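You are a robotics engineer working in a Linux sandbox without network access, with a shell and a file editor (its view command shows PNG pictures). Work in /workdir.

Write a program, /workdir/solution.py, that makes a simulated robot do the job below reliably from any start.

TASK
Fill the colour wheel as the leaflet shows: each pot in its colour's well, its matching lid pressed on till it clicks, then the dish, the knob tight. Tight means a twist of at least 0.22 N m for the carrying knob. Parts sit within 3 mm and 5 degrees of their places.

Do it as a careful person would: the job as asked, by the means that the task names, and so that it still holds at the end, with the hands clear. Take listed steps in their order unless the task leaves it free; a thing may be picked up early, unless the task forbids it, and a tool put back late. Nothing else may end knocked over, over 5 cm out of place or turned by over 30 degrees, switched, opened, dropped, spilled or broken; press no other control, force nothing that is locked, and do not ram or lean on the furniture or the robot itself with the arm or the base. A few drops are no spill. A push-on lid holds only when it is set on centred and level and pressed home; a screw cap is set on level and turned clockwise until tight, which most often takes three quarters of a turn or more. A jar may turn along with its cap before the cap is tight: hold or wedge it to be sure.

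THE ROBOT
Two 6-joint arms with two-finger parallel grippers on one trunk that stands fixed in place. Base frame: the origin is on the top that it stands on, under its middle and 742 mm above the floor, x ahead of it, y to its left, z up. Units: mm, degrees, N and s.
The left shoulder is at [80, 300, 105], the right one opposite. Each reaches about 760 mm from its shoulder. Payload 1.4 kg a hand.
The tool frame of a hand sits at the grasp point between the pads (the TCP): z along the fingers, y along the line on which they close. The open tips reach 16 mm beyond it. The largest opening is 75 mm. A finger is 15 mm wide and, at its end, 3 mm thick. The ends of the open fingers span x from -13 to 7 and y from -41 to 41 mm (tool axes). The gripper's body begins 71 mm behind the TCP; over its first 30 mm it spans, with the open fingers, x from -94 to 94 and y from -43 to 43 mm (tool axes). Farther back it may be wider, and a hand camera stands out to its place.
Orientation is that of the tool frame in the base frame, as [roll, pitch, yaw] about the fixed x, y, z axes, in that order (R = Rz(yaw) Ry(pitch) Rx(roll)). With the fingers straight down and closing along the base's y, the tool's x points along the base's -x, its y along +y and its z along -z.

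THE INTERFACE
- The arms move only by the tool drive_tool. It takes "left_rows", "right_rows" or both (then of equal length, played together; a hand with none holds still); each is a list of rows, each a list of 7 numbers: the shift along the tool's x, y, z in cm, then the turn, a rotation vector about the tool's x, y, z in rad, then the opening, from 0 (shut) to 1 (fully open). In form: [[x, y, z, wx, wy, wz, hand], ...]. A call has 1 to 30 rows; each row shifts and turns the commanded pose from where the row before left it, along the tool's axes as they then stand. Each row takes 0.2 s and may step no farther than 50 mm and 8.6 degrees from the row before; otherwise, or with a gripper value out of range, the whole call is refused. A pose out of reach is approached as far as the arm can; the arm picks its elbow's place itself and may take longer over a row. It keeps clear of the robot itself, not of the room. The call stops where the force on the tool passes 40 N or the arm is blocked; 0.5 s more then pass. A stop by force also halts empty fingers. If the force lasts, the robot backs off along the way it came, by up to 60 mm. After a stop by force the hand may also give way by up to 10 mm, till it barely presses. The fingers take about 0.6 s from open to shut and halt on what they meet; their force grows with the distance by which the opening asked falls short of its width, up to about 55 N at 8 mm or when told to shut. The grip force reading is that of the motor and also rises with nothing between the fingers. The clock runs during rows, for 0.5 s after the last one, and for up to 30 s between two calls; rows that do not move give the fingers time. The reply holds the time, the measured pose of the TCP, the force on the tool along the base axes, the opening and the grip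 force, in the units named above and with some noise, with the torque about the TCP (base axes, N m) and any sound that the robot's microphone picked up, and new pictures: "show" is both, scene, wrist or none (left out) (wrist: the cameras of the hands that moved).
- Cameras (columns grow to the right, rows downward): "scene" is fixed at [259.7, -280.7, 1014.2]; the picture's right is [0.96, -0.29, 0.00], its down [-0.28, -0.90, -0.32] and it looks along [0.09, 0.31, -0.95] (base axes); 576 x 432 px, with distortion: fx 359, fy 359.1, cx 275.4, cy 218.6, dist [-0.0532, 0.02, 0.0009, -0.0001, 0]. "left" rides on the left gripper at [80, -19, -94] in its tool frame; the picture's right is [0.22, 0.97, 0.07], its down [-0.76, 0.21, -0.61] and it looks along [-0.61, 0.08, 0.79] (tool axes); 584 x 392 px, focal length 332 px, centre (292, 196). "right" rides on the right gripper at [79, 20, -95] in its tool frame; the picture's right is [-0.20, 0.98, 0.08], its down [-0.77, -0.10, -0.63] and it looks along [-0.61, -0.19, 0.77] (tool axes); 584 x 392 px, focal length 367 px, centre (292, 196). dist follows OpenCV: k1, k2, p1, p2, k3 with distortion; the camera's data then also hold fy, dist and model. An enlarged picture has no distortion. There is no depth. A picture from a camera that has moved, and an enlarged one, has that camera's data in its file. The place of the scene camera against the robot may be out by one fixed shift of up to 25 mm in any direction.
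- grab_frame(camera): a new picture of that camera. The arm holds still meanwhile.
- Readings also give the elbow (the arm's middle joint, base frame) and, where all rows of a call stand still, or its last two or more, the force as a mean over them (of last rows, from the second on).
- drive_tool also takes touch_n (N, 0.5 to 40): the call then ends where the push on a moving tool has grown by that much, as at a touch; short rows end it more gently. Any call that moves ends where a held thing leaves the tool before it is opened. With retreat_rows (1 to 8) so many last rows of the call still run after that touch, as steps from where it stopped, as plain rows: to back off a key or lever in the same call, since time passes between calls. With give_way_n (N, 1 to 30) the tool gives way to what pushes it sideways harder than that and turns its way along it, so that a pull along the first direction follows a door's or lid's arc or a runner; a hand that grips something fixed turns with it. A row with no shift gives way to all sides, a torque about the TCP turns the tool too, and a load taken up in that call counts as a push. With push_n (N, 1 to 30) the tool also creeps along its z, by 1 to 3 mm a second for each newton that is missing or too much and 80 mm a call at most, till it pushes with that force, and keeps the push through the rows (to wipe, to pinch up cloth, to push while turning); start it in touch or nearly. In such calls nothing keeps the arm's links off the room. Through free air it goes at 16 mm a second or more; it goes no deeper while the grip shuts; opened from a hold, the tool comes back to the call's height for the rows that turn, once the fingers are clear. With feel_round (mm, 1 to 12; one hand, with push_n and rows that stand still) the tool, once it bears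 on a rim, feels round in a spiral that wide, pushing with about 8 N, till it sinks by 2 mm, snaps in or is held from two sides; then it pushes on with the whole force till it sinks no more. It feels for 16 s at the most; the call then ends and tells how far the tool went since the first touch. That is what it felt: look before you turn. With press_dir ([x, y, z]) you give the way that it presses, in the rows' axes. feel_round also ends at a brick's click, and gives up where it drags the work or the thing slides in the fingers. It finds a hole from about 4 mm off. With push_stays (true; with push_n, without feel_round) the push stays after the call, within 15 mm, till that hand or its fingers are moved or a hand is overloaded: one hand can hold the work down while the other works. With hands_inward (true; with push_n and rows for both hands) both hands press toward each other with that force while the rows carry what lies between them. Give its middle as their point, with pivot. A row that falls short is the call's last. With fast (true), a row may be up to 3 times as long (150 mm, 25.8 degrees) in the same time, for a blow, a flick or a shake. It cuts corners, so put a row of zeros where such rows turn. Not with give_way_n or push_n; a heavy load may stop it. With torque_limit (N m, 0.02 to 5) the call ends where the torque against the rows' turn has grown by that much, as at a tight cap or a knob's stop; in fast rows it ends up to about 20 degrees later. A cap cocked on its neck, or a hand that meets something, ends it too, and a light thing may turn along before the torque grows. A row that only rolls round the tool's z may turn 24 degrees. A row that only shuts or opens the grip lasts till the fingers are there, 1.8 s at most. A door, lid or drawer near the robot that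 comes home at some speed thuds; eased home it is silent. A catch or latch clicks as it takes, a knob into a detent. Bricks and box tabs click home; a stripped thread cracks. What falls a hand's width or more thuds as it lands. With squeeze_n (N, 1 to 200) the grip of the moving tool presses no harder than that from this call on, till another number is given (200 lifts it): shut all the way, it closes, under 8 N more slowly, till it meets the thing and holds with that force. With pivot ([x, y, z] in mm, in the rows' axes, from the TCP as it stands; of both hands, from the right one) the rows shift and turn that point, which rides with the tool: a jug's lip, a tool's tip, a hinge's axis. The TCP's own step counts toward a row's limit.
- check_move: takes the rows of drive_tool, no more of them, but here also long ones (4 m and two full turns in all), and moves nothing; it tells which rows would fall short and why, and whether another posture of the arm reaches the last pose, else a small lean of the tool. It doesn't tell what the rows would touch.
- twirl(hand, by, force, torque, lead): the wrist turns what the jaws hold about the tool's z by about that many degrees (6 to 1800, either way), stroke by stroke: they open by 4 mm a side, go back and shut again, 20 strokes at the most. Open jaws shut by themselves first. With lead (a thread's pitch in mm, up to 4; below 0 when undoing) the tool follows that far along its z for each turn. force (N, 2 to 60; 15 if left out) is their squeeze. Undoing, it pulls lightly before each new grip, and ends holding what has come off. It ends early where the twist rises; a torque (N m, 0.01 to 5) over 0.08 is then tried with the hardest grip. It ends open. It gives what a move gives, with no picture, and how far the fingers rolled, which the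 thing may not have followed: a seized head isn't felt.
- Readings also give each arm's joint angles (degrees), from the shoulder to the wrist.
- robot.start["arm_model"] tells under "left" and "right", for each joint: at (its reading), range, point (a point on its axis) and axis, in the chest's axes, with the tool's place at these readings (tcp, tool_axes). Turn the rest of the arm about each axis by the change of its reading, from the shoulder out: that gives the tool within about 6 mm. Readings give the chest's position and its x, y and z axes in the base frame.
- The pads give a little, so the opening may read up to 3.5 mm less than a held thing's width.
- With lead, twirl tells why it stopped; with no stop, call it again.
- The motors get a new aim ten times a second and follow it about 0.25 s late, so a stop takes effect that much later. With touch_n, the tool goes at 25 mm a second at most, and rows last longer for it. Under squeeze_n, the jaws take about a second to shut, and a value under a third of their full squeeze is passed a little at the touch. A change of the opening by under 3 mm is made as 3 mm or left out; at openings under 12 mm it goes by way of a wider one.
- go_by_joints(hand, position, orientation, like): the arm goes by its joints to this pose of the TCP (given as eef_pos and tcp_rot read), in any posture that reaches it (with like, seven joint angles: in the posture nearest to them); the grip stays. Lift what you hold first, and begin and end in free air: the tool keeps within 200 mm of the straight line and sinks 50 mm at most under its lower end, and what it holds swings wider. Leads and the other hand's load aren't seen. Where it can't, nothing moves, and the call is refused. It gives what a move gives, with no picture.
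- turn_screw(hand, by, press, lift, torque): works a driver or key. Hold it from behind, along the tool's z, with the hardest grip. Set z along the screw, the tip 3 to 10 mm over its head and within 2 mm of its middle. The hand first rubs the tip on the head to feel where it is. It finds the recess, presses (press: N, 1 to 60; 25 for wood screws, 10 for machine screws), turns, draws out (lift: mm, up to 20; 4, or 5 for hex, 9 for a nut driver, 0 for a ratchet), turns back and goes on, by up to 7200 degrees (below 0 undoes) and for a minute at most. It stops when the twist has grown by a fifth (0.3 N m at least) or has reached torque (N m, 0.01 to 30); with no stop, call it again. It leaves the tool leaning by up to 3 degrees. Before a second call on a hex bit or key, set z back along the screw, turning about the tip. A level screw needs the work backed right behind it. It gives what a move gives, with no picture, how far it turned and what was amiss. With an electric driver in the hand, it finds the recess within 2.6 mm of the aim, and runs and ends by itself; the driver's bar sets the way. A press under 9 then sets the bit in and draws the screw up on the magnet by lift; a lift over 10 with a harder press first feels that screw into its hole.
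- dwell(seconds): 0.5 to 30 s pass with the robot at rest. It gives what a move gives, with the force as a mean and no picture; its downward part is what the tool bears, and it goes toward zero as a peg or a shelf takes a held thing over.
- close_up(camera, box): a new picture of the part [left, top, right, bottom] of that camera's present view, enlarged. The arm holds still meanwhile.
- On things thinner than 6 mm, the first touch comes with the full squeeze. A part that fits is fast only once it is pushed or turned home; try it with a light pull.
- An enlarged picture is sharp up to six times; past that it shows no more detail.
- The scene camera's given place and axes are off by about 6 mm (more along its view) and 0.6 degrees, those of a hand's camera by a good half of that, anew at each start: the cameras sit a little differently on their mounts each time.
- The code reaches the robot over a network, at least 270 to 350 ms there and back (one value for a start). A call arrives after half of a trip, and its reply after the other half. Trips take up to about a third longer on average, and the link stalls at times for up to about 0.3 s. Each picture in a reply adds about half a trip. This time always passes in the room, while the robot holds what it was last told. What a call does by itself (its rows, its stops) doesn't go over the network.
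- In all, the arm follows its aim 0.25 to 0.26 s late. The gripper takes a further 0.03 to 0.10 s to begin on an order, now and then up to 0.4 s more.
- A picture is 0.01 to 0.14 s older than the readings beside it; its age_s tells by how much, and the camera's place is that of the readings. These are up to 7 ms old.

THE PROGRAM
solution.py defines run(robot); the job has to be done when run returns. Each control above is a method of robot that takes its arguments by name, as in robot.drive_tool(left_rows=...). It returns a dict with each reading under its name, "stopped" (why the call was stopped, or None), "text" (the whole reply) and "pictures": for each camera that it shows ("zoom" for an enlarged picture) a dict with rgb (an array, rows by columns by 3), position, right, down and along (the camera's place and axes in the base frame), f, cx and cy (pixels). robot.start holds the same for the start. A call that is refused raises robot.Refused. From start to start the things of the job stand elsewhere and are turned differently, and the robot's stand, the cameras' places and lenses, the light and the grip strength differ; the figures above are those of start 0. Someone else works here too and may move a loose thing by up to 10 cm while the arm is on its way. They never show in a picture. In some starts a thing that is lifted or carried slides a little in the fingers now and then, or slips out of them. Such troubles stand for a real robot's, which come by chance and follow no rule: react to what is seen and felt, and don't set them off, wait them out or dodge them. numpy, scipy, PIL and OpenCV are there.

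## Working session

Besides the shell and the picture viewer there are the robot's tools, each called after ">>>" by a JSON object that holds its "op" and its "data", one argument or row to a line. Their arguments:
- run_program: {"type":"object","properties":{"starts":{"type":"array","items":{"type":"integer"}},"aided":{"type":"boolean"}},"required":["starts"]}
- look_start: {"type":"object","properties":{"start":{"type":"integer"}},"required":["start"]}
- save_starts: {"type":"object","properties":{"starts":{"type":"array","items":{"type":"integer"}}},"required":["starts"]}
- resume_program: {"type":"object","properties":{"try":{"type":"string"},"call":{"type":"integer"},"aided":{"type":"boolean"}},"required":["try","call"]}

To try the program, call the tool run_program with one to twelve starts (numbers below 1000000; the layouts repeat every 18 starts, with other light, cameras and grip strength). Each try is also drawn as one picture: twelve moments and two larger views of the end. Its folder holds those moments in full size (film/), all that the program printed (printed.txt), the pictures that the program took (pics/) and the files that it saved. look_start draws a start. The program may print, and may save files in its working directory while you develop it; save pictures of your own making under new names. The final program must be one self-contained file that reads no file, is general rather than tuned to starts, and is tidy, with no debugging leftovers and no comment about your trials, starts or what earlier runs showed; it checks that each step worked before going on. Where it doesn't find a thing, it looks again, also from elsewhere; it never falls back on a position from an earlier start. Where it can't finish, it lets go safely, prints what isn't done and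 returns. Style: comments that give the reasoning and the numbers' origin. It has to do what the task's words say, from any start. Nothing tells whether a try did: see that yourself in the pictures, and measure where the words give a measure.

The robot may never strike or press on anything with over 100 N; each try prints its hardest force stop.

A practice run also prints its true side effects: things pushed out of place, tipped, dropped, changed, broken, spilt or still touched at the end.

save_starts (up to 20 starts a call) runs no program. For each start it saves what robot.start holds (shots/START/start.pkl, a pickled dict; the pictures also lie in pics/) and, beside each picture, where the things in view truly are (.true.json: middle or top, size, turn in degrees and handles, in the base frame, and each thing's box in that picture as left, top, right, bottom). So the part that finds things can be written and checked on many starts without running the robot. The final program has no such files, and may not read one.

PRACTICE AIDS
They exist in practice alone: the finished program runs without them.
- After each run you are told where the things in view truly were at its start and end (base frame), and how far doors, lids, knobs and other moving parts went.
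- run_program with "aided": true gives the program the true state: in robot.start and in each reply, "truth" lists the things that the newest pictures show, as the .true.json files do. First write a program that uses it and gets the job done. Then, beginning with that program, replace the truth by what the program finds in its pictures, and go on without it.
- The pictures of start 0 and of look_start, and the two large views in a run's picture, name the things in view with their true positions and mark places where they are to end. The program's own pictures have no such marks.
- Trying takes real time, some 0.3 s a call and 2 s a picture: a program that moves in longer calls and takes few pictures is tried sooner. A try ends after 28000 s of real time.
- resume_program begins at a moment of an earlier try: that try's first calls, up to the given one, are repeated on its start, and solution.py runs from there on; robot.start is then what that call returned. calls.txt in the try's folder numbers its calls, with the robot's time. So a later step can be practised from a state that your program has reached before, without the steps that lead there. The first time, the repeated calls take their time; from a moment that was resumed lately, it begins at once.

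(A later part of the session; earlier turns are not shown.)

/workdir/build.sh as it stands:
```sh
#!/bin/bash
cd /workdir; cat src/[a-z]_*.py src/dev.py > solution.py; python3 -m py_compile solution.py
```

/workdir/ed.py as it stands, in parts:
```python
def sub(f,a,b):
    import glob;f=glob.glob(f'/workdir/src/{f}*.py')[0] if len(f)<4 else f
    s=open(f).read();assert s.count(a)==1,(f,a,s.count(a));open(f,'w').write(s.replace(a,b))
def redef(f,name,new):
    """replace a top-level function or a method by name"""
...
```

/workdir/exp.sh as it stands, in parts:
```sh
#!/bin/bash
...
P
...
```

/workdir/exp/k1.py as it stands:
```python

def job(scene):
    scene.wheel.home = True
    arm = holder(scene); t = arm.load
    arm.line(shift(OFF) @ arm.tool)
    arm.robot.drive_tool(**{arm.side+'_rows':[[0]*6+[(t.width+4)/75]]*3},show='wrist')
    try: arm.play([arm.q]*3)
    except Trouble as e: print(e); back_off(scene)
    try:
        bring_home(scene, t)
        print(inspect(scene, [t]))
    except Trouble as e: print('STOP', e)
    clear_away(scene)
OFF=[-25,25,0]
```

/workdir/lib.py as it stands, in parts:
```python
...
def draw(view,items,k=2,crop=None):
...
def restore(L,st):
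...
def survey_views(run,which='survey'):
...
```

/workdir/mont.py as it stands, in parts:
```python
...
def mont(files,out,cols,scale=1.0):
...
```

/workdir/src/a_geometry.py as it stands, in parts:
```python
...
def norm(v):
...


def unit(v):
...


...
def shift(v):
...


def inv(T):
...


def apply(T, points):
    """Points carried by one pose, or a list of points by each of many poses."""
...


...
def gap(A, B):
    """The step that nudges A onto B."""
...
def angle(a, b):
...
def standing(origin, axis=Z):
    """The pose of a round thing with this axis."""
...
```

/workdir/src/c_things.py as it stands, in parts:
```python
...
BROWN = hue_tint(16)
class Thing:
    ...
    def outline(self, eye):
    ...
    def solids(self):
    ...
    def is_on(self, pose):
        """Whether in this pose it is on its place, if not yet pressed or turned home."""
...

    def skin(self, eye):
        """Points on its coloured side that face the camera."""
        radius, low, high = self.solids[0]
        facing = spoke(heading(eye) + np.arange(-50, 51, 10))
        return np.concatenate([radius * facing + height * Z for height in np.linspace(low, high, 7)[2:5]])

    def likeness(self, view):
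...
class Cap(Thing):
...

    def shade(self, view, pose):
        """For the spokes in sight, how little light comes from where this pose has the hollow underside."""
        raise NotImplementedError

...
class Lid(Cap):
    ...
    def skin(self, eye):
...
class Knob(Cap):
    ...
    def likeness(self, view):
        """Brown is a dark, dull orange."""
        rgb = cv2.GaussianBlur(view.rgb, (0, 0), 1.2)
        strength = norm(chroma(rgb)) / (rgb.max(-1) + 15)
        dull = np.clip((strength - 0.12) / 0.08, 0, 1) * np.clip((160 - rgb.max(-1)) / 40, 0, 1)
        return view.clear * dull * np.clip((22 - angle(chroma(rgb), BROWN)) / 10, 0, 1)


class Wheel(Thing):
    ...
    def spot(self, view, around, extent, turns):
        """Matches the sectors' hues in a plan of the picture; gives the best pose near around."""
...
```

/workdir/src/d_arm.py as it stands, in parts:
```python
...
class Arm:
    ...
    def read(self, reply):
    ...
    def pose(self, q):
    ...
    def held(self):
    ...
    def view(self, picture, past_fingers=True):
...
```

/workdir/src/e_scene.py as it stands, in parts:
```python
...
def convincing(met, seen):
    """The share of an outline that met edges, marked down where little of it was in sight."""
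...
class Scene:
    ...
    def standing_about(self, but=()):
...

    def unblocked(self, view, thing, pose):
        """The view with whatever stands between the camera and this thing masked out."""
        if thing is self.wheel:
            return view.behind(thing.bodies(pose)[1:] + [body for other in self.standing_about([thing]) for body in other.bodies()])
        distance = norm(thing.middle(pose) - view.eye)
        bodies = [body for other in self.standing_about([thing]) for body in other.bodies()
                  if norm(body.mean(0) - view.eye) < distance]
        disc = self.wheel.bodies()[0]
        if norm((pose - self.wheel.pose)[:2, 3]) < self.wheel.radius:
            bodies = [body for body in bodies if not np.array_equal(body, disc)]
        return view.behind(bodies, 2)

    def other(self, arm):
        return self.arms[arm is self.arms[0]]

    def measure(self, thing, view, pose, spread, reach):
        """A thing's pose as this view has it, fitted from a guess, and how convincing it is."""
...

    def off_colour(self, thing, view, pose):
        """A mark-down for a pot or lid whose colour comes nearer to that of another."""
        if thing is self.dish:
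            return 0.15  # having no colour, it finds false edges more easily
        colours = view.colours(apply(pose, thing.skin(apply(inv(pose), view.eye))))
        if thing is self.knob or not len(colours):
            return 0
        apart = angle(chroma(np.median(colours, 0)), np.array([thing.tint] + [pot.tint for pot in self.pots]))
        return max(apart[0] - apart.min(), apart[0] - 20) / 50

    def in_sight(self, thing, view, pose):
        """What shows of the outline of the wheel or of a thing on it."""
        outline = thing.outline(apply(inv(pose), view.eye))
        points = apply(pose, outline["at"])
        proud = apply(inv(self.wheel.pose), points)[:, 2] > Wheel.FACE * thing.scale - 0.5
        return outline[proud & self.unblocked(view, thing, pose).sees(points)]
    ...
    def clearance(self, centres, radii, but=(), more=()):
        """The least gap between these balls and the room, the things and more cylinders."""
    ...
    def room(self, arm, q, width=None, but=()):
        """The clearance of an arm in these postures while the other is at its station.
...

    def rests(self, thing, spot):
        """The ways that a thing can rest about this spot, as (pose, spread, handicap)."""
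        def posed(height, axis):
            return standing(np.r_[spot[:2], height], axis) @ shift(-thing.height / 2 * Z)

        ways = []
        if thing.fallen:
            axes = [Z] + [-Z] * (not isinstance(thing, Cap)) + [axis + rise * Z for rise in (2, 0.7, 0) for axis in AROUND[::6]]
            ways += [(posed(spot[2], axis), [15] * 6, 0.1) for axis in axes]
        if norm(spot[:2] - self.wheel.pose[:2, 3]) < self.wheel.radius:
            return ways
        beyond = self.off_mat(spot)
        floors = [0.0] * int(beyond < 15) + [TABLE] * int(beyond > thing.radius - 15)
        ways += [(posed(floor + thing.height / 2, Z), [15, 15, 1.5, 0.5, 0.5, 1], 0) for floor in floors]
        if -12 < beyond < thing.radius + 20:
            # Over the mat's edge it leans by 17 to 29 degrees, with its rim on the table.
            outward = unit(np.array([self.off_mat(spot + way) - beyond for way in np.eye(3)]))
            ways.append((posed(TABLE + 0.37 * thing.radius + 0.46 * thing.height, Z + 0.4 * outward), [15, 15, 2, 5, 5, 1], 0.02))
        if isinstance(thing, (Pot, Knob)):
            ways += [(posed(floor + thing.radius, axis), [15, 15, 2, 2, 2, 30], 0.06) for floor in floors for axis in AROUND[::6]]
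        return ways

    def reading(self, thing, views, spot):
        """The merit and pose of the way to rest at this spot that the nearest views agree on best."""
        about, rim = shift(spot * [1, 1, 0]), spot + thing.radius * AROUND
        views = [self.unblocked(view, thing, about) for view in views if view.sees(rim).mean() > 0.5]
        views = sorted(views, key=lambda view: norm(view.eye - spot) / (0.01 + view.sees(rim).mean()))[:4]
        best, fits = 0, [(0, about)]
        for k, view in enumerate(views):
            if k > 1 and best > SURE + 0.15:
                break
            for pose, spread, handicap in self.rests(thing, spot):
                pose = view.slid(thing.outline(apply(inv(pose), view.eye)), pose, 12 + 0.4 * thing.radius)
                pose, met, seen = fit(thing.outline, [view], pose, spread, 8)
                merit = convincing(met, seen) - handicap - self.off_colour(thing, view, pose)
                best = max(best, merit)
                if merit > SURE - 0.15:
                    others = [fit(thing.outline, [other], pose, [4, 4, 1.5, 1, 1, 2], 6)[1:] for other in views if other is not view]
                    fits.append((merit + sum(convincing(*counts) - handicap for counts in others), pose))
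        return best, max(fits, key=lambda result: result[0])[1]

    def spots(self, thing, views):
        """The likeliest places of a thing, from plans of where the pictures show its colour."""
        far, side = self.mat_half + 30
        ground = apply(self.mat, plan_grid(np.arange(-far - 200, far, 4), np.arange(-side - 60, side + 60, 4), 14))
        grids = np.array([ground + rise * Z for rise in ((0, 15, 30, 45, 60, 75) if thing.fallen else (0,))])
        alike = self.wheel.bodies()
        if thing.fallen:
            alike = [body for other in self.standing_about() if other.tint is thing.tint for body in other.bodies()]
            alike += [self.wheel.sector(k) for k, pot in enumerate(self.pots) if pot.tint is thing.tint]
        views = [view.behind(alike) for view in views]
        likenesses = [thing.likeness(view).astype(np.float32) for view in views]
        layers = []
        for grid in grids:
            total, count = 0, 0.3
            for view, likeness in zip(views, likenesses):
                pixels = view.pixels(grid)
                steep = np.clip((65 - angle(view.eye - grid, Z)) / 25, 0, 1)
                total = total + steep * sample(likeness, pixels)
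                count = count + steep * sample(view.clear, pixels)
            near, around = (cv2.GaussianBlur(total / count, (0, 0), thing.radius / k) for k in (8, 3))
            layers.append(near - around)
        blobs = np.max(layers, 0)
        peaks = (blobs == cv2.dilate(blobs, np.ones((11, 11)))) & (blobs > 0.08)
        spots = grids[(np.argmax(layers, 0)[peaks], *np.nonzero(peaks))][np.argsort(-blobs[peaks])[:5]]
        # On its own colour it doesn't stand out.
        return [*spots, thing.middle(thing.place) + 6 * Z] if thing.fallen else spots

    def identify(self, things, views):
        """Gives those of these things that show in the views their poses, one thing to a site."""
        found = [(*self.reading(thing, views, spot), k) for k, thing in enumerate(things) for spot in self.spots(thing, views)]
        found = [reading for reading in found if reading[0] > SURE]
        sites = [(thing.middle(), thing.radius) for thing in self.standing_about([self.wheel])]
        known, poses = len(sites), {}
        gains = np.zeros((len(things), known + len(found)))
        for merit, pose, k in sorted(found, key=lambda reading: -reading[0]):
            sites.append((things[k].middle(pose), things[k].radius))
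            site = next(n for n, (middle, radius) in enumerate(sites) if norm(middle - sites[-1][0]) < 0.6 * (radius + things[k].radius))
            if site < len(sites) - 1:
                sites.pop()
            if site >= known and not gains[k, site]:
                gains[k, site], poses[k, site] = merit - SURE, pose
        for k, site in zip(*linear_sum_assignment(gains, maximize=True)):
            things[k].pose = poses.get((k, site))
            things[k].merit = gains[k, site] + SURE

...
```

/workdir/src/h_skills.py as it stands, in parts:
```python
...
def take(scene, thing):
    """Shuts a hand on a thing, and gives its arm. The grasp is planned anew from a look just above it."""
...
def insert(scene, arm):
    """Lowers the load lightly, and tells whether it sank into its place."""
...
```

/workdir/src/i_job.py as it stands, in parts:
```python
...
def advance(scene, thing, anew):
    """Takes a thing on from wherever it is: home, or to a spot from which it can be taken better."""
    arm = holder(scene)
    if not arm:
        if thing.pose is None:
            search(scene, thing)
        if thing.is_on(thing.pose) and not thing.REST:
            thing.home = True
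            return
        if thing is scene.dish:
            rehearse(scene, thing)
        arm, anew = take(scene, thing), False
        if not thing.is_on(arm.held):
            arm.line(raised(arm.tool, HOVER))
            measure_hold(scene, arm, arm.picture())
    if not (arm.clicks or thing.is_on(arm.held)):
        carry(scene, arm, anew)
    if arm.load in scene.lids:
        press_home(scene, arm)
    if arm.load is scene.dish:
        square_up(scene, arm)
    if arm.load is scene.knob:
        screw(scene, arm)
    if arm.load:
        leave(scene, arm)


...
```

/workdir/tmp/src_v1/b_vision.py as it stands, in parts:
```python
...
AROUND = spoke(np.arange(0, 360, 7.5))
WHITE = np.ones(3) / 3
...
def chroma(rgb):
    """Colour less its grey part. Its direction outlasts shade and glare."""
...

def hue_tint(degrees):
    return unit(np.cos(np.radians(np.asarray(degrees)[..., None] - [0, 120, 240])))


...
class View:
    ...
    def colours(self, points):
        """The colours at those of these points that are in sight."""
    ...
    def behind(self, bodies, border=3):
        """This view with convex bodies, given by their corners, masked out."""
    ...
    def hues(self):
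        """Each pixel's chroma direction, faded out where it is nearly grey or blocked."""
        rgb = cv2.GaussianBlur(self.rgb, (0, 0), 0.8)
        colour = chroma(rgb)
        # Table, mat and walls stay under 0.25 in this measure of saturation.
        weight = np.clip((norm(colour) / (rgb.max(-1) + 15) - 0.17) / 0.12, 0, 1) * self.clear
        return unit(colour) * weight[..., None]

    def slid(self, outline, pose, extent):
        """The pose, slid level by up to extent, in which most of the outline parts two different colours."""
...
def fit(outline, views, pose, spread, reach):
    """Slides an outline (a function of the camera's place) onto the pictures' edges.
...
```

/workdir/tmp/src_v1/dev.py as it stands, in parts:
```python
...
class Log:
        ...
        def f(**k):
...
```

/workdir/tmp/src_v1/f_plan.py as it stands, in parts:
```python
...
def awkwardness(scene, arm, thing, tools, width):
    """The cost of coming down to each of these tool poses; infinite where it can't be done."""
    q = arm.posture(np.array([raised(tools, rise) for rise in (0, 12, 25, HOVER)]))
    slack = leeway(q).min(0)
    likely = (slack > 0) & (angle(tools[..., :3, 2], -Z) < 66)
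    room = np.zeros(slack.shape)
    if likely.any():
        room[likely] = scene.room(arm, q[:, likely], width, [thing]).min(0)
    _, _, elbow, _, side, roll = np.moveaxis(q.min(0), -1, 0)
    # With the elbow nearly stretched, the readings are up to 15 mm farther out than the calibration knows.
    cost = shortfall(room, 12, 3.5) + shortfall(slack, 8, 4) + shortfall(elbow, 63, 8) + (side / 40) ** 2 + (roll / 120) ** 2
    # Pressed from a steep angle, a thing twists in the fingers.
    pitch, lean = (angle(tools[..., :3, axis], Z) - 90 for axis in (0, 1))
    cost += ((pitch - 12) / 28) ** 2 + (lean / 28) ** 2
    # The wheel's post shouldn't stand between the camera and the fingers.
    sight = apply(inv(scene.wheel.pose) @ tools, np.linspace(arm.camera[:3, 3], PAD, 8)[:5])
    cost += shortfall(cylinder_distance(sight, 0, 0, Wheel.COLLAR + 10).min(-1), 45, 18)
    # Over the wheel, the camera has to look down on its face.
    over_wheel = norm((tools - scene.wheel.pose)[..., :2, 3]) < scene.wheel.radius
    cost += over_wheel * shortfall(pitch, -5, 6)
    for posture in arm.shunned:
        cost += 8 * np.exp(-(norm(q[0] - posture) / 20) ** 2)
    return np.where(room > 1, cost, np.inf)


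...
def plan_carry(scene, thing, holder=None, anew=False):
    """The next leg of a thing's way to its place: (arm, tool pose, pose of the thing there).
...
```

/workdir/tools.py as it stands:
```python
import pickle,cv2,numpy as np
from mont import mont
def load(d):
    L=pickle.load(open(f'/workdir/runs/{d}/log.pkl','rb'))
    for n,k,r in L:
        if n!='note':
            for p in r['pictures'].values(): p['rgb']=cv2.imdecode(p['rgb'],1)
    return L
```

View /workdir/tmp/a.png

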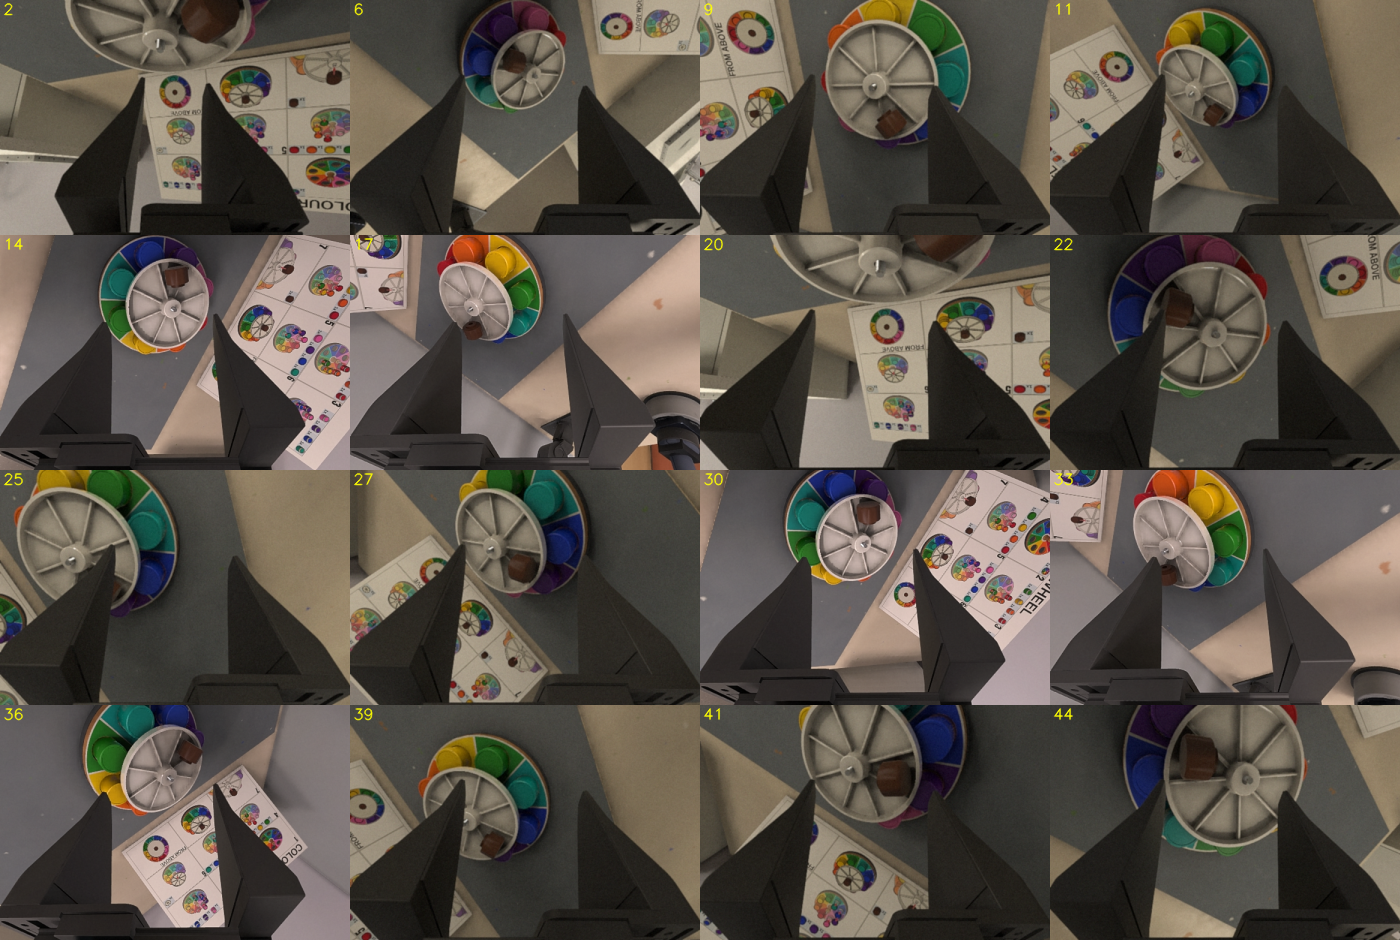

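```bash
cd /workdir && cp -r src tmp/src_v3 && cat > tmp/e3.py <<'E'
import sys;sys.path.insert(0,'/workdir')
from ed import *
redef('e_','Scene.unblocked','''
    def unblocked(self, view, thing, pose):
        """The view with whatever stands between the camera and this thing masked out."""
        if thing is self.wheel:
            return view.behind(thing.bodies(pose)[1:] + [body for other in self.standing_about([thing]) for body in other.bodies()])
        middle, bodies = thing.middle(pose), []
        for other in self.standing_about([thing]):
            local = apply(inv(other.pose), middle)
            for body, radius in zip(other.bodies(), other.solids[:, 0]):
                beneath = radius > 50 and norm(local[:2]) < radius and local[2] > 0  # the wheel's disc or the dish
                if norm(body.mean(0) - view.eye) < norm(middle - view.eye) and not beneath:
                    bodies.append(body)
        return view.behind(bodies, 2)
''')
sub('e_','about, rim = shift(spot * [1, 1, 0]), spot','about, rim = shift(spot - thing.height / 2 * Z), spot')
E
python3 tmp/e3.py; cat > tmp/s103.py <<'E'
from lib import *
run=sys.argv[1];L=load(run)
sts=[r for n,k,r in L if n=='note' and k=='state' and r[0]=='search']
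o=[]
for name,call,st in sts[:int(sys.argv[2])]:
    S=restore(L,st);V=[]
    for n,k,r in L[1:]:
        if n!='note' and r['pictures'] and r['call']<=call:
            side,p=list(r['pictures'].items())[0];a=S.arms[side=='right'];a.read(r);V.append(a.view(p))
    V=V[-3:];K=S.knob;K.pose=None;K.fallen=True;t0=time.time()
    S.identify([K],V)
    print(call,np.array(S.spots(K,V))[:2].round().tolist(),K.merit,None if K.pose is None else (K.middle()-S.dish.pose[:3,3],K.pose[:3,2]),round(time.time()-t0))
    if K.pose is not None:
        o+=[draw(v,[(K,K.pose)],2,(K.middle(),100)) for v in V]
        try: plan_carry(S,K)
        except Trouble as e: print(e)
mont(o[:30],'tmp/a.png',6)
E
./py tmp/s103.py 062_start248 8
```

```text
44 [[1.0, 49.0, 44.0], [77.0, -71.0, 44.0]] 0.54 (array([-28.05,  44.44,  30.93]), array([ 0.61, -0.79,  0.02])) 4
  plan knob  cost 44.07 direct inf stops 171
51 [[-15.0, 45.0, 74.0], [209.0, 173.0, 74.0]] 0.5279069767441861 (array([203.03, 126.19, -28.98]), array([ 0.77, -0.02,  0.64])) 5
  plan knob  cost 70.13 direct inf stops 181
60 [[-15.0, 57.0, 14.0], [97.0, -27.0, 14.0]] 0.5129032258064516 (array([ 76.9 ,  40.75, -17.26]), array([-0.81, -0.33, -0.48])) 4
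  plan knob  cost inf direct inf stops 181
the knob is out of the hands' reach
68 [[-19.0, 45.0, 89.0], [209.0, 137.0, 44.0]] 0.5511627906976745 (array([ 92.01,  23.2 , -54.39]), array([0.88, 0.27, 0.39])) 4
  plan knob  cost inf direct inf stops 181
the knob is out of the hands' reach
75 [[-23.0, 45.0, 89.0], [73.0, -71.0, 44.0]] 0.45 None 3
86 [[-7.0, 45.0, 74.0], [89.0, -71.0, 29.0]] 0.46756756756756757 (array([-30.83,  40.2 ,  35.74]), array([ 0.66, -0.75, -0.05])) 5
  plan knob  cost 42.05 direct inf stops 171
94 [[-19.0, 45.0, 89.0], [209.0, -83.0, 89.0]] 0.5666666666666667 (array([ 84.41, -55.71,  -5.4 ]), array([ 0.52, -0.01,  0.85])) 4
  plan knob  cost 43.44 direct inf stops 171
157 [[-19.0, 37.0, 89.0], [29.0, -71.0, 59.0]] 0.4510204081632653 (array([202.07, 124.46, -20.34]), array([ 0.2 , -0.97, -0.13])) 3
  plan knob  cost 52.35 direct inf stops 181
```

View /workdir/tmp/a.png

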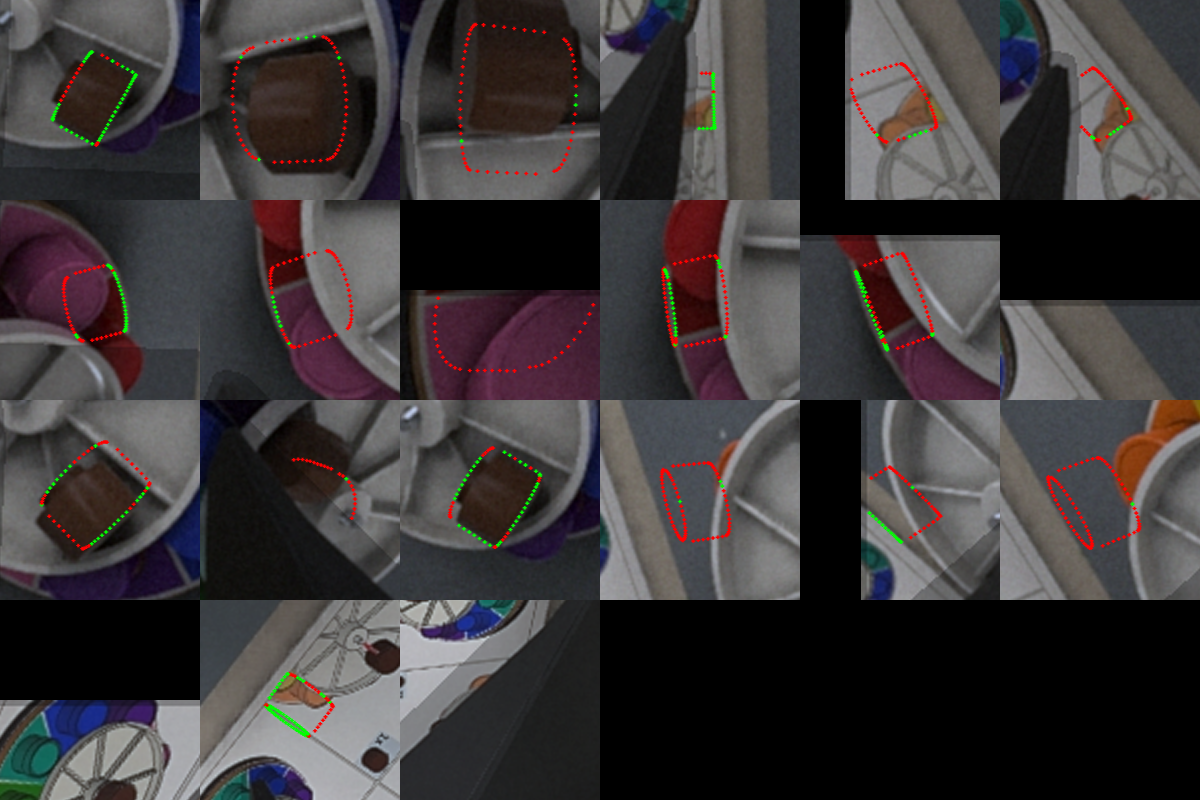

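```bash
cd /workdir && cat > tmp/s104.py <<'E'
from lib import *
from multiprocessing import Pool
def one(run):
    try: S,V=survey_views(run)
    except Exception as e: return None
    K=S.knob
    if K.pose is None: return None
    R=[]
    for v in V:
        v=S.unblocked(v,K,K.pose)
        c=v.colours(apply(K.pose,np.r_[9*AROUND[::3]+12*Z,9*AROUND[::3]+21*Z]))
        if len(c)>25 and norm(v.eye-K.middle())<450:
            m=np.median(c,0);R.append([angle(chroma(m),BROWN),norm(chroma(m))/(m.max()+15),m.max()])
    R=np.array(R);return run,len(R),np.median(R,0).round(2),R.min(0).round(2),R.max(0).round(2)
runs=[d.split('/')[1] for d in sorted(glob.glob('runs/04[4-9]*/log.pkl')+glob.glob('runs/05[07]*/log.pkl')+glob.glob('runs/061*/log.pkl'))]
with Pool(4) as p: O=[o for o in p.map(one,runs) if o]
M=np.array([o[2] for o in O]);lo=np.array([o[3] for o in O]);hi=np.array([o[4] for o in O])
print(len(O));print('median range',M.min(0),M.max(0));print('hue max',np.sort(hi[:,0])[-8:]);print('sat min',np.sort(lo[:,1])[:8],'max',np.sort(hi[:,1])[-8:]);print('val',np.sort(lo[:,2])[:5],np.sort(hi[:,2])[-8:])
E
nproc; ./py tmp/s104.py
```

```text
2
44
median range [ 0.35  0.16 43.97] [12.38  0.27 98.42]
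hue max [ 8.42  8.59  8.93  9.23 10.47 11.15 12.49 13.79]
sat min [0.06 0.13 0.14 0.14 0.15 0.15 0.16 0.16] max [0.24 0.26 0.27 0.27 0.27 0.28 0.3  0.3 ]
val [38.34 39.35 42.53 43.3  44.12] [ 82.98  84.23  85.04  85.19  86.43  93.3  101.86 137.52]
```

```bash
cd /workdir && cat > tmp/e4.py <<'E'
import sys;sys.path.insert(0,'/workdir')
from ed import *
sub('b_','''def hue_tint(''','''def saturation(rgb):
    """Table, mat and walls stay under 0.25 in this measure."""
    return norm(chroma(rgb)) / (rgb.max(-1) + 15)


def hue_tint(''')
sub('b_','''        colour = chroma(rgb)
        # Table, mat and walls stay under 0.25 in this measure of saturation.
        weight = np.clip((norm(colour) / (rgb.max(-1) + 15) - 0.17) / 0.12, 0, 1) * self.clear
        return unit(colour) * weight[..., None]''','''        weight = np.clip((saturation(rgb) - 0.17) / 0.12, 0, 1) * self.clear
        return unit(chroma(rgb)) * weight[..., None]''')
sub('c_','''        strength = norm(chroma(rgb)) / (rgb.max(-1) + 15)
        dull = np.clip((strength - 0.12)''','''        dull = np.clip((saturation(rgb) - 0.12)''')
sub('c_','''    def shade(self, view, pose):
        """The bore''','''    def skin(self, eye):
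        """Points inside it, so that they serve whichever way it lies."""
        return np.concatenate([9 * AROUND[::3] + height * Z for height in (12, 21)])

    def shade(self, view, pose):
        """The bore''')
redef('e_','Scene.off_colour','''
    def off_colour(self, thing, view, pose):
        """A mark-down for a colour that is not the thing's own, or comes nearer to that of another."""
        if thing is self.dish:
            return 0.15  # having no colour, it finds false edges more easily
        colours = view.colours(apply(pose, thing.skin(apply(inv(pose), view.eye))))
        if not len(colours):
            return 0
        colour = np.median(colours, 0)
        if thing is self.knob:
            # It keeps within 14 degrees of brown, at a saturation of 0.12 to 0.30.
            return max(angle(chroma(colour), BROWN) - 14, 0) / 50 + 2 * max(abs(saturation(colour) - 0.21) - 0.09, 0)
        apart = angle(chroma(colour), np.array([thing.tint] + [pot.tint for pot in self.pots]))
        return max(apart[0] - apart.min(), apart[0] - 20) / 50
''')
sub('e_','''            ways += [(posed(spot[2], axis), [15] * 6, 0.1) for axis in axes]
''','''            if self.dish in self.standing_about([thing]) and norm((spot - self.dish.middle())[:2]) < self.dish.radius - 10:
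                # It rests between the dish's floor, 4 up, and the ribs' tops, 10 up.
                height = self.dish.pose[2, 3] + 7 + (thing.radius + thing.height / 2) / 2
                return [(posed(height, axis), [15, 15, 1, 15, 15, 15], 0) for axis in axes]
            ways += [(posed(spot[2], axis), [15] * 6, 0.1) for axis in axes]
''')
sub('e_','''            layers.append(near - around)
''','''            layers.append(near - around)
        if thing.fallen:
            # It neither floats nor sticks in something else.
            gaps = self.clearance(grids[..., None, :], np.zeros(1))
            layers = np.array(layers) * (gaps > -3) * (gaps < thing.radius + 18)
''')
E
python3 tmp/e4.py; ./py tmp/s103.py 062_start248 10
```

```text
44 [[-19.0, 45.0, 89.0], [49.0, 93.0, 14.0]] 0.45 None 6
51 [[-19.0, 45.0, 89.0], [209.0, 173.0, 74.0]] 0.5279069767441861 (array([203.03, 126.19, -28.98]), array([ 0.77, -0.02,  0.64])) 6
  plan knob  cost 70.13 direct inf stops 181
60 [[-15.0, 57.0, 29.0], [89.0, 21.0, 44.0]] 0.45 None 6
68 [[-19.0, 45.0, 89.0], [93.0, 21.0, 29.0]] 0.45 None 6
75 [[-23.0, 45.0, 89.0], [73.0, -71.0, 44.0]] 0.45 None 4
86 [[89.0, -71.0, 29.0], [209.0, 129.0, 29.0]] 0.581081081081081 (array([-21.63,  51.89,  23.74]), array([ 0.58, -0.81,  0.11])) 6
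  plan knob  cost 64.64 direct inf stops 181
94 [[-19.0, 45.0, 89.0], [209.0, -83.0, 89.0]] 0.45 None 5
157 [[-19.0, 37.0, 89.0], [29.0, -71.0, 59.0]] 0.4510204081632653 (array([202.07, 124.46, -20.34]), array([ 0.2 , -0.97, -0.13])) 5
  plan knob  cost 52.35 direct inf stops 181
166 [[33.0, -67.0, 44.0], [209.0, 17.0, 89.0]] 0.5384615384615384 (array([ 21.29, -59.73,  19.55]), array([-0.47,  0.86, -0.21])) 5
  plan knob  cost 57.86 direct inf stops 181
172 [[-15.0, 45.0, 89.0], [209.0, 25.0, 89.0]] 0.45 None 4
```

View /workdir/tmp/a.png

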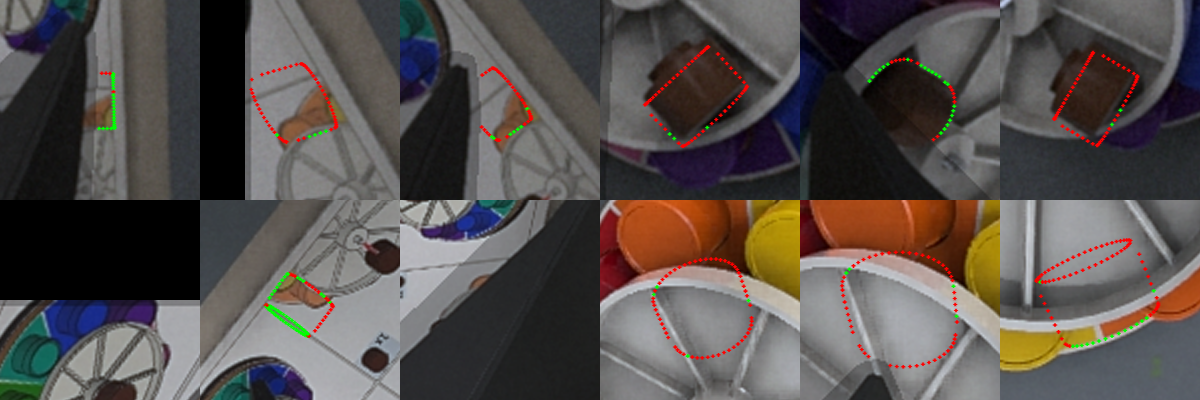

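```bash
cd /workdir && cat > tmp/s105.py <<'E'
from lib import *
run='062_start248';L=load(run)
st=[r for n,k,r in L if n=='note' and k=='state' and r[0]=='search'][0][2]
S=restore(L,st);V=[];o=[];K=S.knob;K.pose=None;K.fallen=True;print(K.tint)
for n,k,r in L[1:]:
    if n!='note' and r['pictures'] and r['call'] in (9,14,22,27,30,39,41,44):
        side,p=list(r['pictures'].items())[0];a=S.arms[side=='right'];a.read(r);V.append(a.view(p))
T0=standing(S.dish.pose[:3,3]+[-15,45,21.3],[-.33,.94,0])@shift(-K.height/2*Z)
for v in V:
    u=S.unblocked(v,K,T0)
    T=u.slid(K.outline(apply(inv(T0),u.eye)),T0,12)
    T,met,seen=fit(K.outline,[u],T,[15,15,1,15,15,15],8)
    m,P=S.reading(K,[v],K.middle(T0))
    print(gap(T0,T),met,seen,S.off_colour(K,u,T),'|',round(m,2),K.middle(P)-K.middle(T0),P[:3,2])
    o.append(draw(u,[(K,T)],3,(K.middle(T),150)))
mont(o,'tmp/a.png',4)
E
./py tmp/s105.py
```

```text
[ 0.63 -0.35 -0.74]
[ -2.39   1.29   0.38 -11.21  -0.14  -0.62] 29 62 0.0 | 0.61 [-2.72  0.14  0.92] [-0.6   0.8  -0.04]
[-5.96 -3.67  0.05 -0.92  1.77  6.6 ] 31 84 0.0 | 0.65 [-3.5   0.1   0.04] [-0.6   0.8  -0.09]
[-3.48  7.54 -0.    0.54 -5.33 -1.27] 31 78 0.0 | 0.45 [-4.92  2.21  2.79] [ 0.73 -0.67  0.13]
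[-4.46  3.58  0.37 19.73 -2.12 14.82] 25 84 0.0 | 0.52 [-5.01  1.27  3.98] [-0.75  0.62  0.22]
[-5.89 -3.32 -0.14  6.63 -7.94  4.36] 34 85 0.0 | 0.55 [-5.83  5.46 -1.78] [ 0.73 -0.64 -0.22]
[ -8.23  -1.54   0.09  -9.17  -5.69 -15.54] 30 62 0.0 | 0.57 [-2.25 -0.86  1.18] [-0.63  0.78  0.01]
[-6.18  6.16  0.12 -2.96 -3.5  -0.76] 28 85 0.0 | 0.46 [-8.29  4.81  4.84] [-0.08 -0.48  0.87]
[ 3.11 -1.65  0.11 -9.22  0.18 13.43] 17 62 0.0 | 0.34 [-6.48  5.77  5.83] [ 0.24 -0.31  0.92]
```

View /workdir/tmp/a.png

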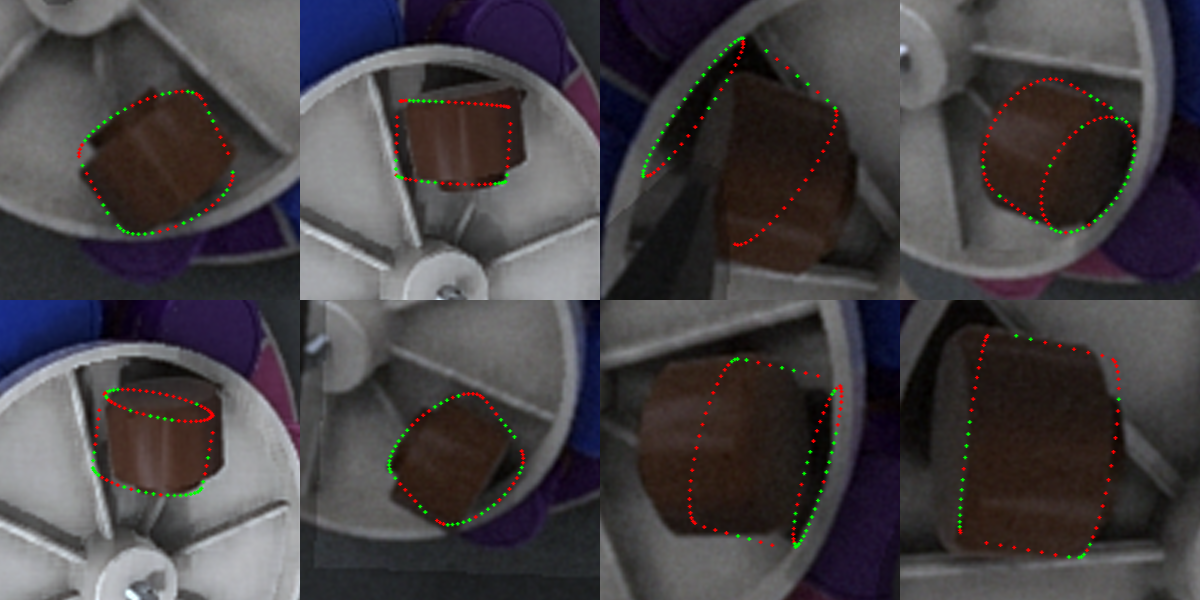

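```bash
cd /workdir && cat > tmp/s106.py <<'E'
from lib import *
run='062_start248';L=load(run)
st=[r for n,k,r in L if n=='note' and k=='state' and r[0]=='search'][0][2]
S=restore(L,st);V=[];o=[];K=S.knob;K.pose=None;K.fallen=True
for n,k,r in L[1:]:
    if n!='note' and r['pictures'] and r['call'] in (9,14,22,27,30,39,41,44):
        side,p=list(r['pictures'].items())[0];a=S.arms[side=='right'];a.read(r);V.append(a.view(p))
T0=standing(S.dish.pose[:3,3]+[-18,45,22],[-.6,.8,0])@shift(-K.height/2*Z)
for w in (0.45,0.2,0.05,-0.05):
  K.tint=BROWN-w*WHITE;out=[]
  for v in V:
    m,P=S.reading(K,[v],K.middle(T0))
    out.append('%.2f/%.0f/%.0f'%(m,norm(K.middle(P)-K.middle(T0)),90-abs(90-angle(P[:3,2],T0[:3,2]))))
  print(w,*out)
E
./py tmp/s106.py
```

```text
0.45 0.62/1/3 0.64/1/5 0.47/4/13 0.51/7/67 0.55/7/20 0.57/1/2 0.42/8/68 0.33/12/81
0.2 0.54/1/3 0.61/1/5 0.31/6/69 0.48/7/66 0.52/10/66 0.54/1/2 0.32/7/18 0.30/0/90
0.05 0.59/0/3 0.58/1/4 0.27/0/90 0.41/7/66 0.49/4/89 0.49/1/2 0.28/0/90 0.25/0/90
-0.05 0.46/0/3 0.46/1/3 0.31/2/7 0.35/4/4 0.42/6/69 0.38/1/3 0.26/0/90 0.29/0/90
```

```bash
cd /workdir && cat > tmp/s107.py <<'E'
exec(open('tmp/s106.py').read().split('for w in')[0])
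for zs in (1,3,6):
 for reach in (8,4):
  out=[];o=[]
  for v in V:
    u=S.unblocked(v,K,T0)
    best=max([fit(K.outline,[u],shift([dx,dy,0])@T0,[15,15,zs,15,15,15],reach) for dx in (-4,0,4) for dy in (-4,0,4)],key=lambda f:convincing(*f[1:]))
    P=best[0];m=convincing(*best[1:]);o.append(draw(u,[(K,P)],3,(K.middle(P),150)))
    out.append('%.2f/%.0f/%.0f'%(m,norm(K.middle(P)-K.middle(T0)),90-abs(90-angle(P[:3,2],T0[:3,2]))))
  print(zs,reach,*out)
mont(o,'tmp/a.png',4)
E
./py tmp/s107.py
```

```text
1 8 0.49/3/17 0.64/1/5 0.42/4/12 0.51/4/18 0.48/3/11 0.58/1/2 0.38/6/21 0.35/7/23
1 4 0.59/1/3 0.64/1/5 0.44/5/12 0.50/4/19 0.48/4/14 0.58/1/2 0.40/2/7 0.31/4/11
3 8 0.47/3/13 0.65/1/5 0.47/3/13 0.53/5/18 0.51/6/11 0.58/2/2 0.47/4/8 0.43/5/5
3 4 0.61/1/3 0.65/1/5 0.42/2/7 0.53/6/17 0.52/5/4 0.58/2/2 0.42/2/7 0.42/8/2
6 8 0.59/7/11 0.66/2/5 0.50/4/13 0.52/6/18 0.53/9/11 0.61/6/2 0.42/4/7 0.44/8/3
6 4 0.61/1/2 0.66/2/5 0.47/6/5 0.54/10/12 0.52/10/11 0.59/5/2 0.43/4/8 0.44/10/2
```

```bash
cd /workdir && cat > tmp/e5.py <<'E'
import sys;sys.path.insert(0,'/workdir')
from ed import *
sub('e_','''                # It rests between the dish's floor, 4 up, and the ribs' tops, 10 up.
''','''                # It rests between the dish's floor, 4 up, and the ribs' tops, 10 up; shadows there spoil its outline.
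''')
sub('e_','[15, 15, 1, 15, 15, 15], 0)','[15, 15, 2.5, 15, 15, 15], -0.05)')
sub('e_','''        if not len(colours):
            return 0
''','''        if not len(colours):
            return 0.2 * thing.fallen
''')
E
python3 tmp/e5.py; ./py tmp/s103.py 062_start248 10 | cut -c1-200; ./exp.sh exp/k1.py 061_start248 500
```

```text
44 [[-19.0, 45.0, 89.0], [49.0, 93.0, 14.0]] 0.45 None 6
51 [[-19.0, 45.0, 89.0], [209.0, 173.0, 74.0]] 0.5279069767441861 (array([203.03, 126.19, -28.98]), array([ 0.77, -0.02,  0.64])) 6
  plan knob  cost 70.13 direct inf stops 181
60 [[-15.0, 57.0, 29.0], [89.0, 21.0, 44.0]] 0.45 None 6
68 [[-19.0, 45.0, 89.0], [93.0, 21.0, 29.0]] 0.45 None 5
75 [[-23.0, 45.0, 89.0], [73.0, -71.0, 44.0]] 0.45 None 3
86 [[-19.0, 45.0, 89.0], [89.0, -71.0, 29.0]] 0.45 None 6
94 [[209.0, -83.0, 89.0], [1.0, -79.0, 89.0]] 0.6175675675675676 (array([-19.88,  49.47,  22.78]), array([ 0.72, -0.66, -0.24])) 5
  plan knob  cost 58.29 direct inf stops 181
157 [[-19.0, 37.0, 89.0], [29.0, -71.0, 59.0]] 0.4510204081632653 (array([202.07, 124.46, -20.34]), array([ 0.2 , -0.97, -0.13])) 4
  plan knob  cost 52.35 direct inf stops 181
166 [[37.0, -51.0, 29.0], [209.0, 17.0, 89.0]] 0.45 None 4
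172 [[-15.0, 45.0, 89.0], [209.0, 25.0, 89.0]] 0.45 None 4
```

```bash
cd /workdir && cat > tmp/e6.py <<'E'
import sys;sys.path.insert(0,'/workdir')
from ed import *
sub('e_','sites = [(thing.middle(), thing.radius) for thing in','sites = [(thing.middle(), thing.width / 2) for thing in')
E
python3 tmp/e6.py; ./py tmp/s103.py 062_start248 10 | cut -c1-200; ./exp.sh exp/k1.py 061_start248 500
```

```text
44 [[77.0, -71.0, 44.0], [25.0, -79.0, 59.0]] 0.6445945945945947 (array([-17.26,  45.28,  26.12]), array([-0.61,  0.79, -0.09])) 6
  plan knob  cost 43.86 direct inf stops 171
51 [[209.0, 173.0, 74.0], [201.0, 133.0, 44.0]] 0.5560240963855422 (array([-17.23,  43.01,  22.13]), array([-0.59,  0.8 , -0.12])) 6
  plan knob  cost inf direct inf stops 181
the knob is out of the hands' reach
60 [[-15.0, 57.0, 29.0], [89.0, 21.0, 44.0]] 0.45 None 5
68 [[93.0, 21.0, 29.0], [209.0, 137.0, 44.0]] 0.4970588235294118 (array([-21.04,  42.21,  22.15]), array([-0.67,  0.74, -0.04])) 5
  plan knob  cost 55.91 direct inf stops 181
75 [[73.0, -71.0, 44.0], [209.0, -87.0, 89.0]] 0.5364864864864866 (array([-21.67,  47.06,  20.83]), array([ 0.81,  0.58, -0.11])) 3
  plan knob  cost 47.95 direct inf stops 181
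86 [[89.0, -71.0, 29.0], [209.0, 129.0, 29.0]] 0.6581081081081082 (array([-17.66,  44.26,  23.68]), array([-0.62,  0.78, -0.02])) 6
  plan knob  cost 70.26 direct inf stops 181
94 [[209.0, -83.0, 89.0], [1.0, -79.0, 89.0]] 0.6175675675675676 (array([-19.88,  49.47,  22.78]), array([ 0.72, -0.66, -0.24])) 5
  plan knob  cost 58.29 direct inf stops 181
157 [[29.0, -71.0, 59.0], [29.0, -95.0, 89.0]] 0.5094594594594595 (array([-22.42,  43.58,  26.14]), array([-0.44,  0.85,  0.3 ])) 4
  plan knob  cost 39.85 direct inf stops 171
166 [[37.0, -51.0, 29.0], [209.0, 17.0, 89.0]] 0.45 None 4
172 [[209.0, 25.0, 89.0], [209.0, 137.0, 29.0]] 0.6640350877192983 (array([-20.16,  48.68,  20.47]), array([ 0.66, -0.73, -0.17])) 3
  plan knob  cost 83.38 direct inf stops 181
```

```bash
cd /workdir && cat > tmp/e7.py <<'E'
import sys;sys.path.insert(0,'/workdir')
from ed import *
sub('e_','''            if self.dish in self.standing_about([thing]) and norm((spot - self.dish.middle())[:2]) < self.dish.radius - 10:
''','''            if self.in_dish(thing, spot):
''')
sub('e_','''    def rests(self''','''    def in_dish(self, thing, spots):
        """Whether a thing, at these spots, would have fallen into the dish."""
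        possible = thing.fallen and self.dish in self.standing_about([thing])
        return possible and norm((spots - self.dish.middle())[..., :2]) < self.dish.radius - 10

    def rests(self''')
sub('f_','''        room[likely] = scene.room(arm, q[:, likely], width, [thing]).min(0)
''','''        room[likely] = scene.room(arm, q[:, likely], width, [thing]).min(0)
        room[likely] += 5 * scene.in_dish(thing, tools[likely][:, :3, 3])  # its ribs are so much lower than its rim
''')
E
python3 tmp/e7.py; ./py tmp/s103.py 062_start248 4 | cut -c1-200; ./exp.sh exp/k1.py 061_start248 500
```

```text
44 [[77.0, -71.0, 44.0], [25.0, -79.0, 59.0]] 0.6445945945945947 (array([-17.26,  45.28,  26.12]), array([-0.61,  0.79, -0.09])) 5
  plan knob  cost 37.08 direct inf stops 171
51 [[209.0, 173.0, 74.0], [201.0, 133.0, 44.0]] 0.5560240963855422 (array([-17.23,  43.01,  22.13]), array([-0.59,  0.8 , -0.12])) 5
  plan knob  cost 43.68 direct inf stops 171
60 [[-15.0, 57.0, 29.0], [89.0, 21.0, 44.0]] 0.45 None 5
68 [[93.0, 21.0, 29.0], [209.0, 137.0, 44.0]] 0.4970588235294118 (array([-21.04,  42.21,  22.15]), array([-0.67,  0.74, -0.04])) 5
  plan knob  cost 39.2 direct inf stops 171
```

>>> {"op": "resume_program", "data": {
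  "try": "061_start248",
  "call": 500
}}

```text
start 248: the program ran to its end; ended at 1995 s after 221 calls; force stops 0; side effects: none; picture: runs/063_start248/film.png
truly, at the start (base frame, mm): red paint pot middle [267.0, 316.0, 18.0], turned -71.0 degrees; orange paint pot middle [259.0, 207.0, 18.0], turned -114.0 degrees; yellow paint pot middle [581.0, 317.0, 24.0], turned -17.0 degrees; green paint pot middle [474.0, 376.0, 24.0], turned -119.0 degrees; teal paint pot middle [320.0, 189.0, 24.0], turned -17.0 degrees; blue paint pot middle [526.0, -172.0, 24.0], turned 178.0 degrees; purple paint pot middle [468.0, 167.0, 24.0], turned -179.0 degrees; pink paint pot middle [350.0, 399.0, 24.0], turned -169.0 degrees; mixing dish middle [534.0, -302.0, 17.0], turned 62.0 degrees; red pot lid middle [445.0, -191.0, 12.0], turned -60.0 degrees; orange pot lid middle [374.0, -264.0, 12.0], turned 113.0 degrees; yellow pot lid middle [349.0, -179.0, 12.0], turned -149.0 degrees; green pot lid middle [277.0, -30.0, 12.0], turned -83.0 degrees; teal pot lid middle [326.0, -310.0, 12.0], turned -9.0 degrees; purple pot lid middle [266.0, 141.0, 8.0], turned 99.0 degrees; pink pot lid middle [268.0, -346.0, 12.0], turned -82.0 degrees
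truly, at the end (base frame, mm): orange paint pot middle [507.0, -40.0, 39.0], turned 154.0 degrees; yellow paint pot middle [450.0, -60.0, 39.0], turned -57.0 degrees; green paint pot middle [396.0, -35.0, 39.0], turned -159.0 degrees; teal paint pot middle [375.0, 19.0, 39.0], turned -37.0 degrees; blue paint pot middle [400.0, 73.0, 39.0], turned -141.0 degrees; purple paint pot middle [456.0, 94.0, 39.0], turned -149.0 degrees; pink paint pot middle [510.0, 70.0, 39.0], turned 81.0 degrees; mixing dish middle [452.0, 16.0, 83.0], turned 80.0 degrees; red pot lid middle [530.0, 15.0, 56.0], turned -31.0 degrees; orange pot lid middle [507.0, -40.0, 56.0], turned 133.0 degrees; yellow pot lid middle [450.0, -60.0, 56.0], turned -137.0 degrees; green pot lid middle [396.0, -35.0, 56.0], turned -113.0 degrees; teal pot lid middle [375.0, 19.0, 56.0], turned 39.0 degrees; blue pot lid middle [400.0, 73.0, 56.0], turned -122.0 degrees; purple pot lid middle [456.0, 94.0, 56.0], turned 66.0 degrees; pink pot lid middle [510.0, 70.0, 56.0], turned -41.0 degrees
the knob slipped out
Trying again, as the knob could not be made out.
Trying again, as the knob is not where it was.
[]
```

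```bash
cd /workdir && cat > tmp/e8.py <<'E'
import sys;sys.path.insert(0,'/workdir')
from ed import *
sub('i_','''        if thing.is_on(thing.pose) and not thing.REST:
''','''        if thing in scene.pots and thing.is_on(thing.pose):
''')
sub('i_','''        arm, anew = take(scene, thing), False
''','''        arm, anew = take(scene, thing), False
        if scene.in_dish(thing, arm.held[:3, 3]):
            scene.dish.home = False  # the fingers may have turned it
''')
E
python3 tmp/e8.py; grep -h twist runs/063*/notes.txt | tail -1; sed -i 's/^OFF=.*/OFF=[20,-30,0]/' exp/k1.py; ./exp.sh exp/k1.py 061_start248 500
```

```text
[214 1978s]   twist 0.32 33.5
```

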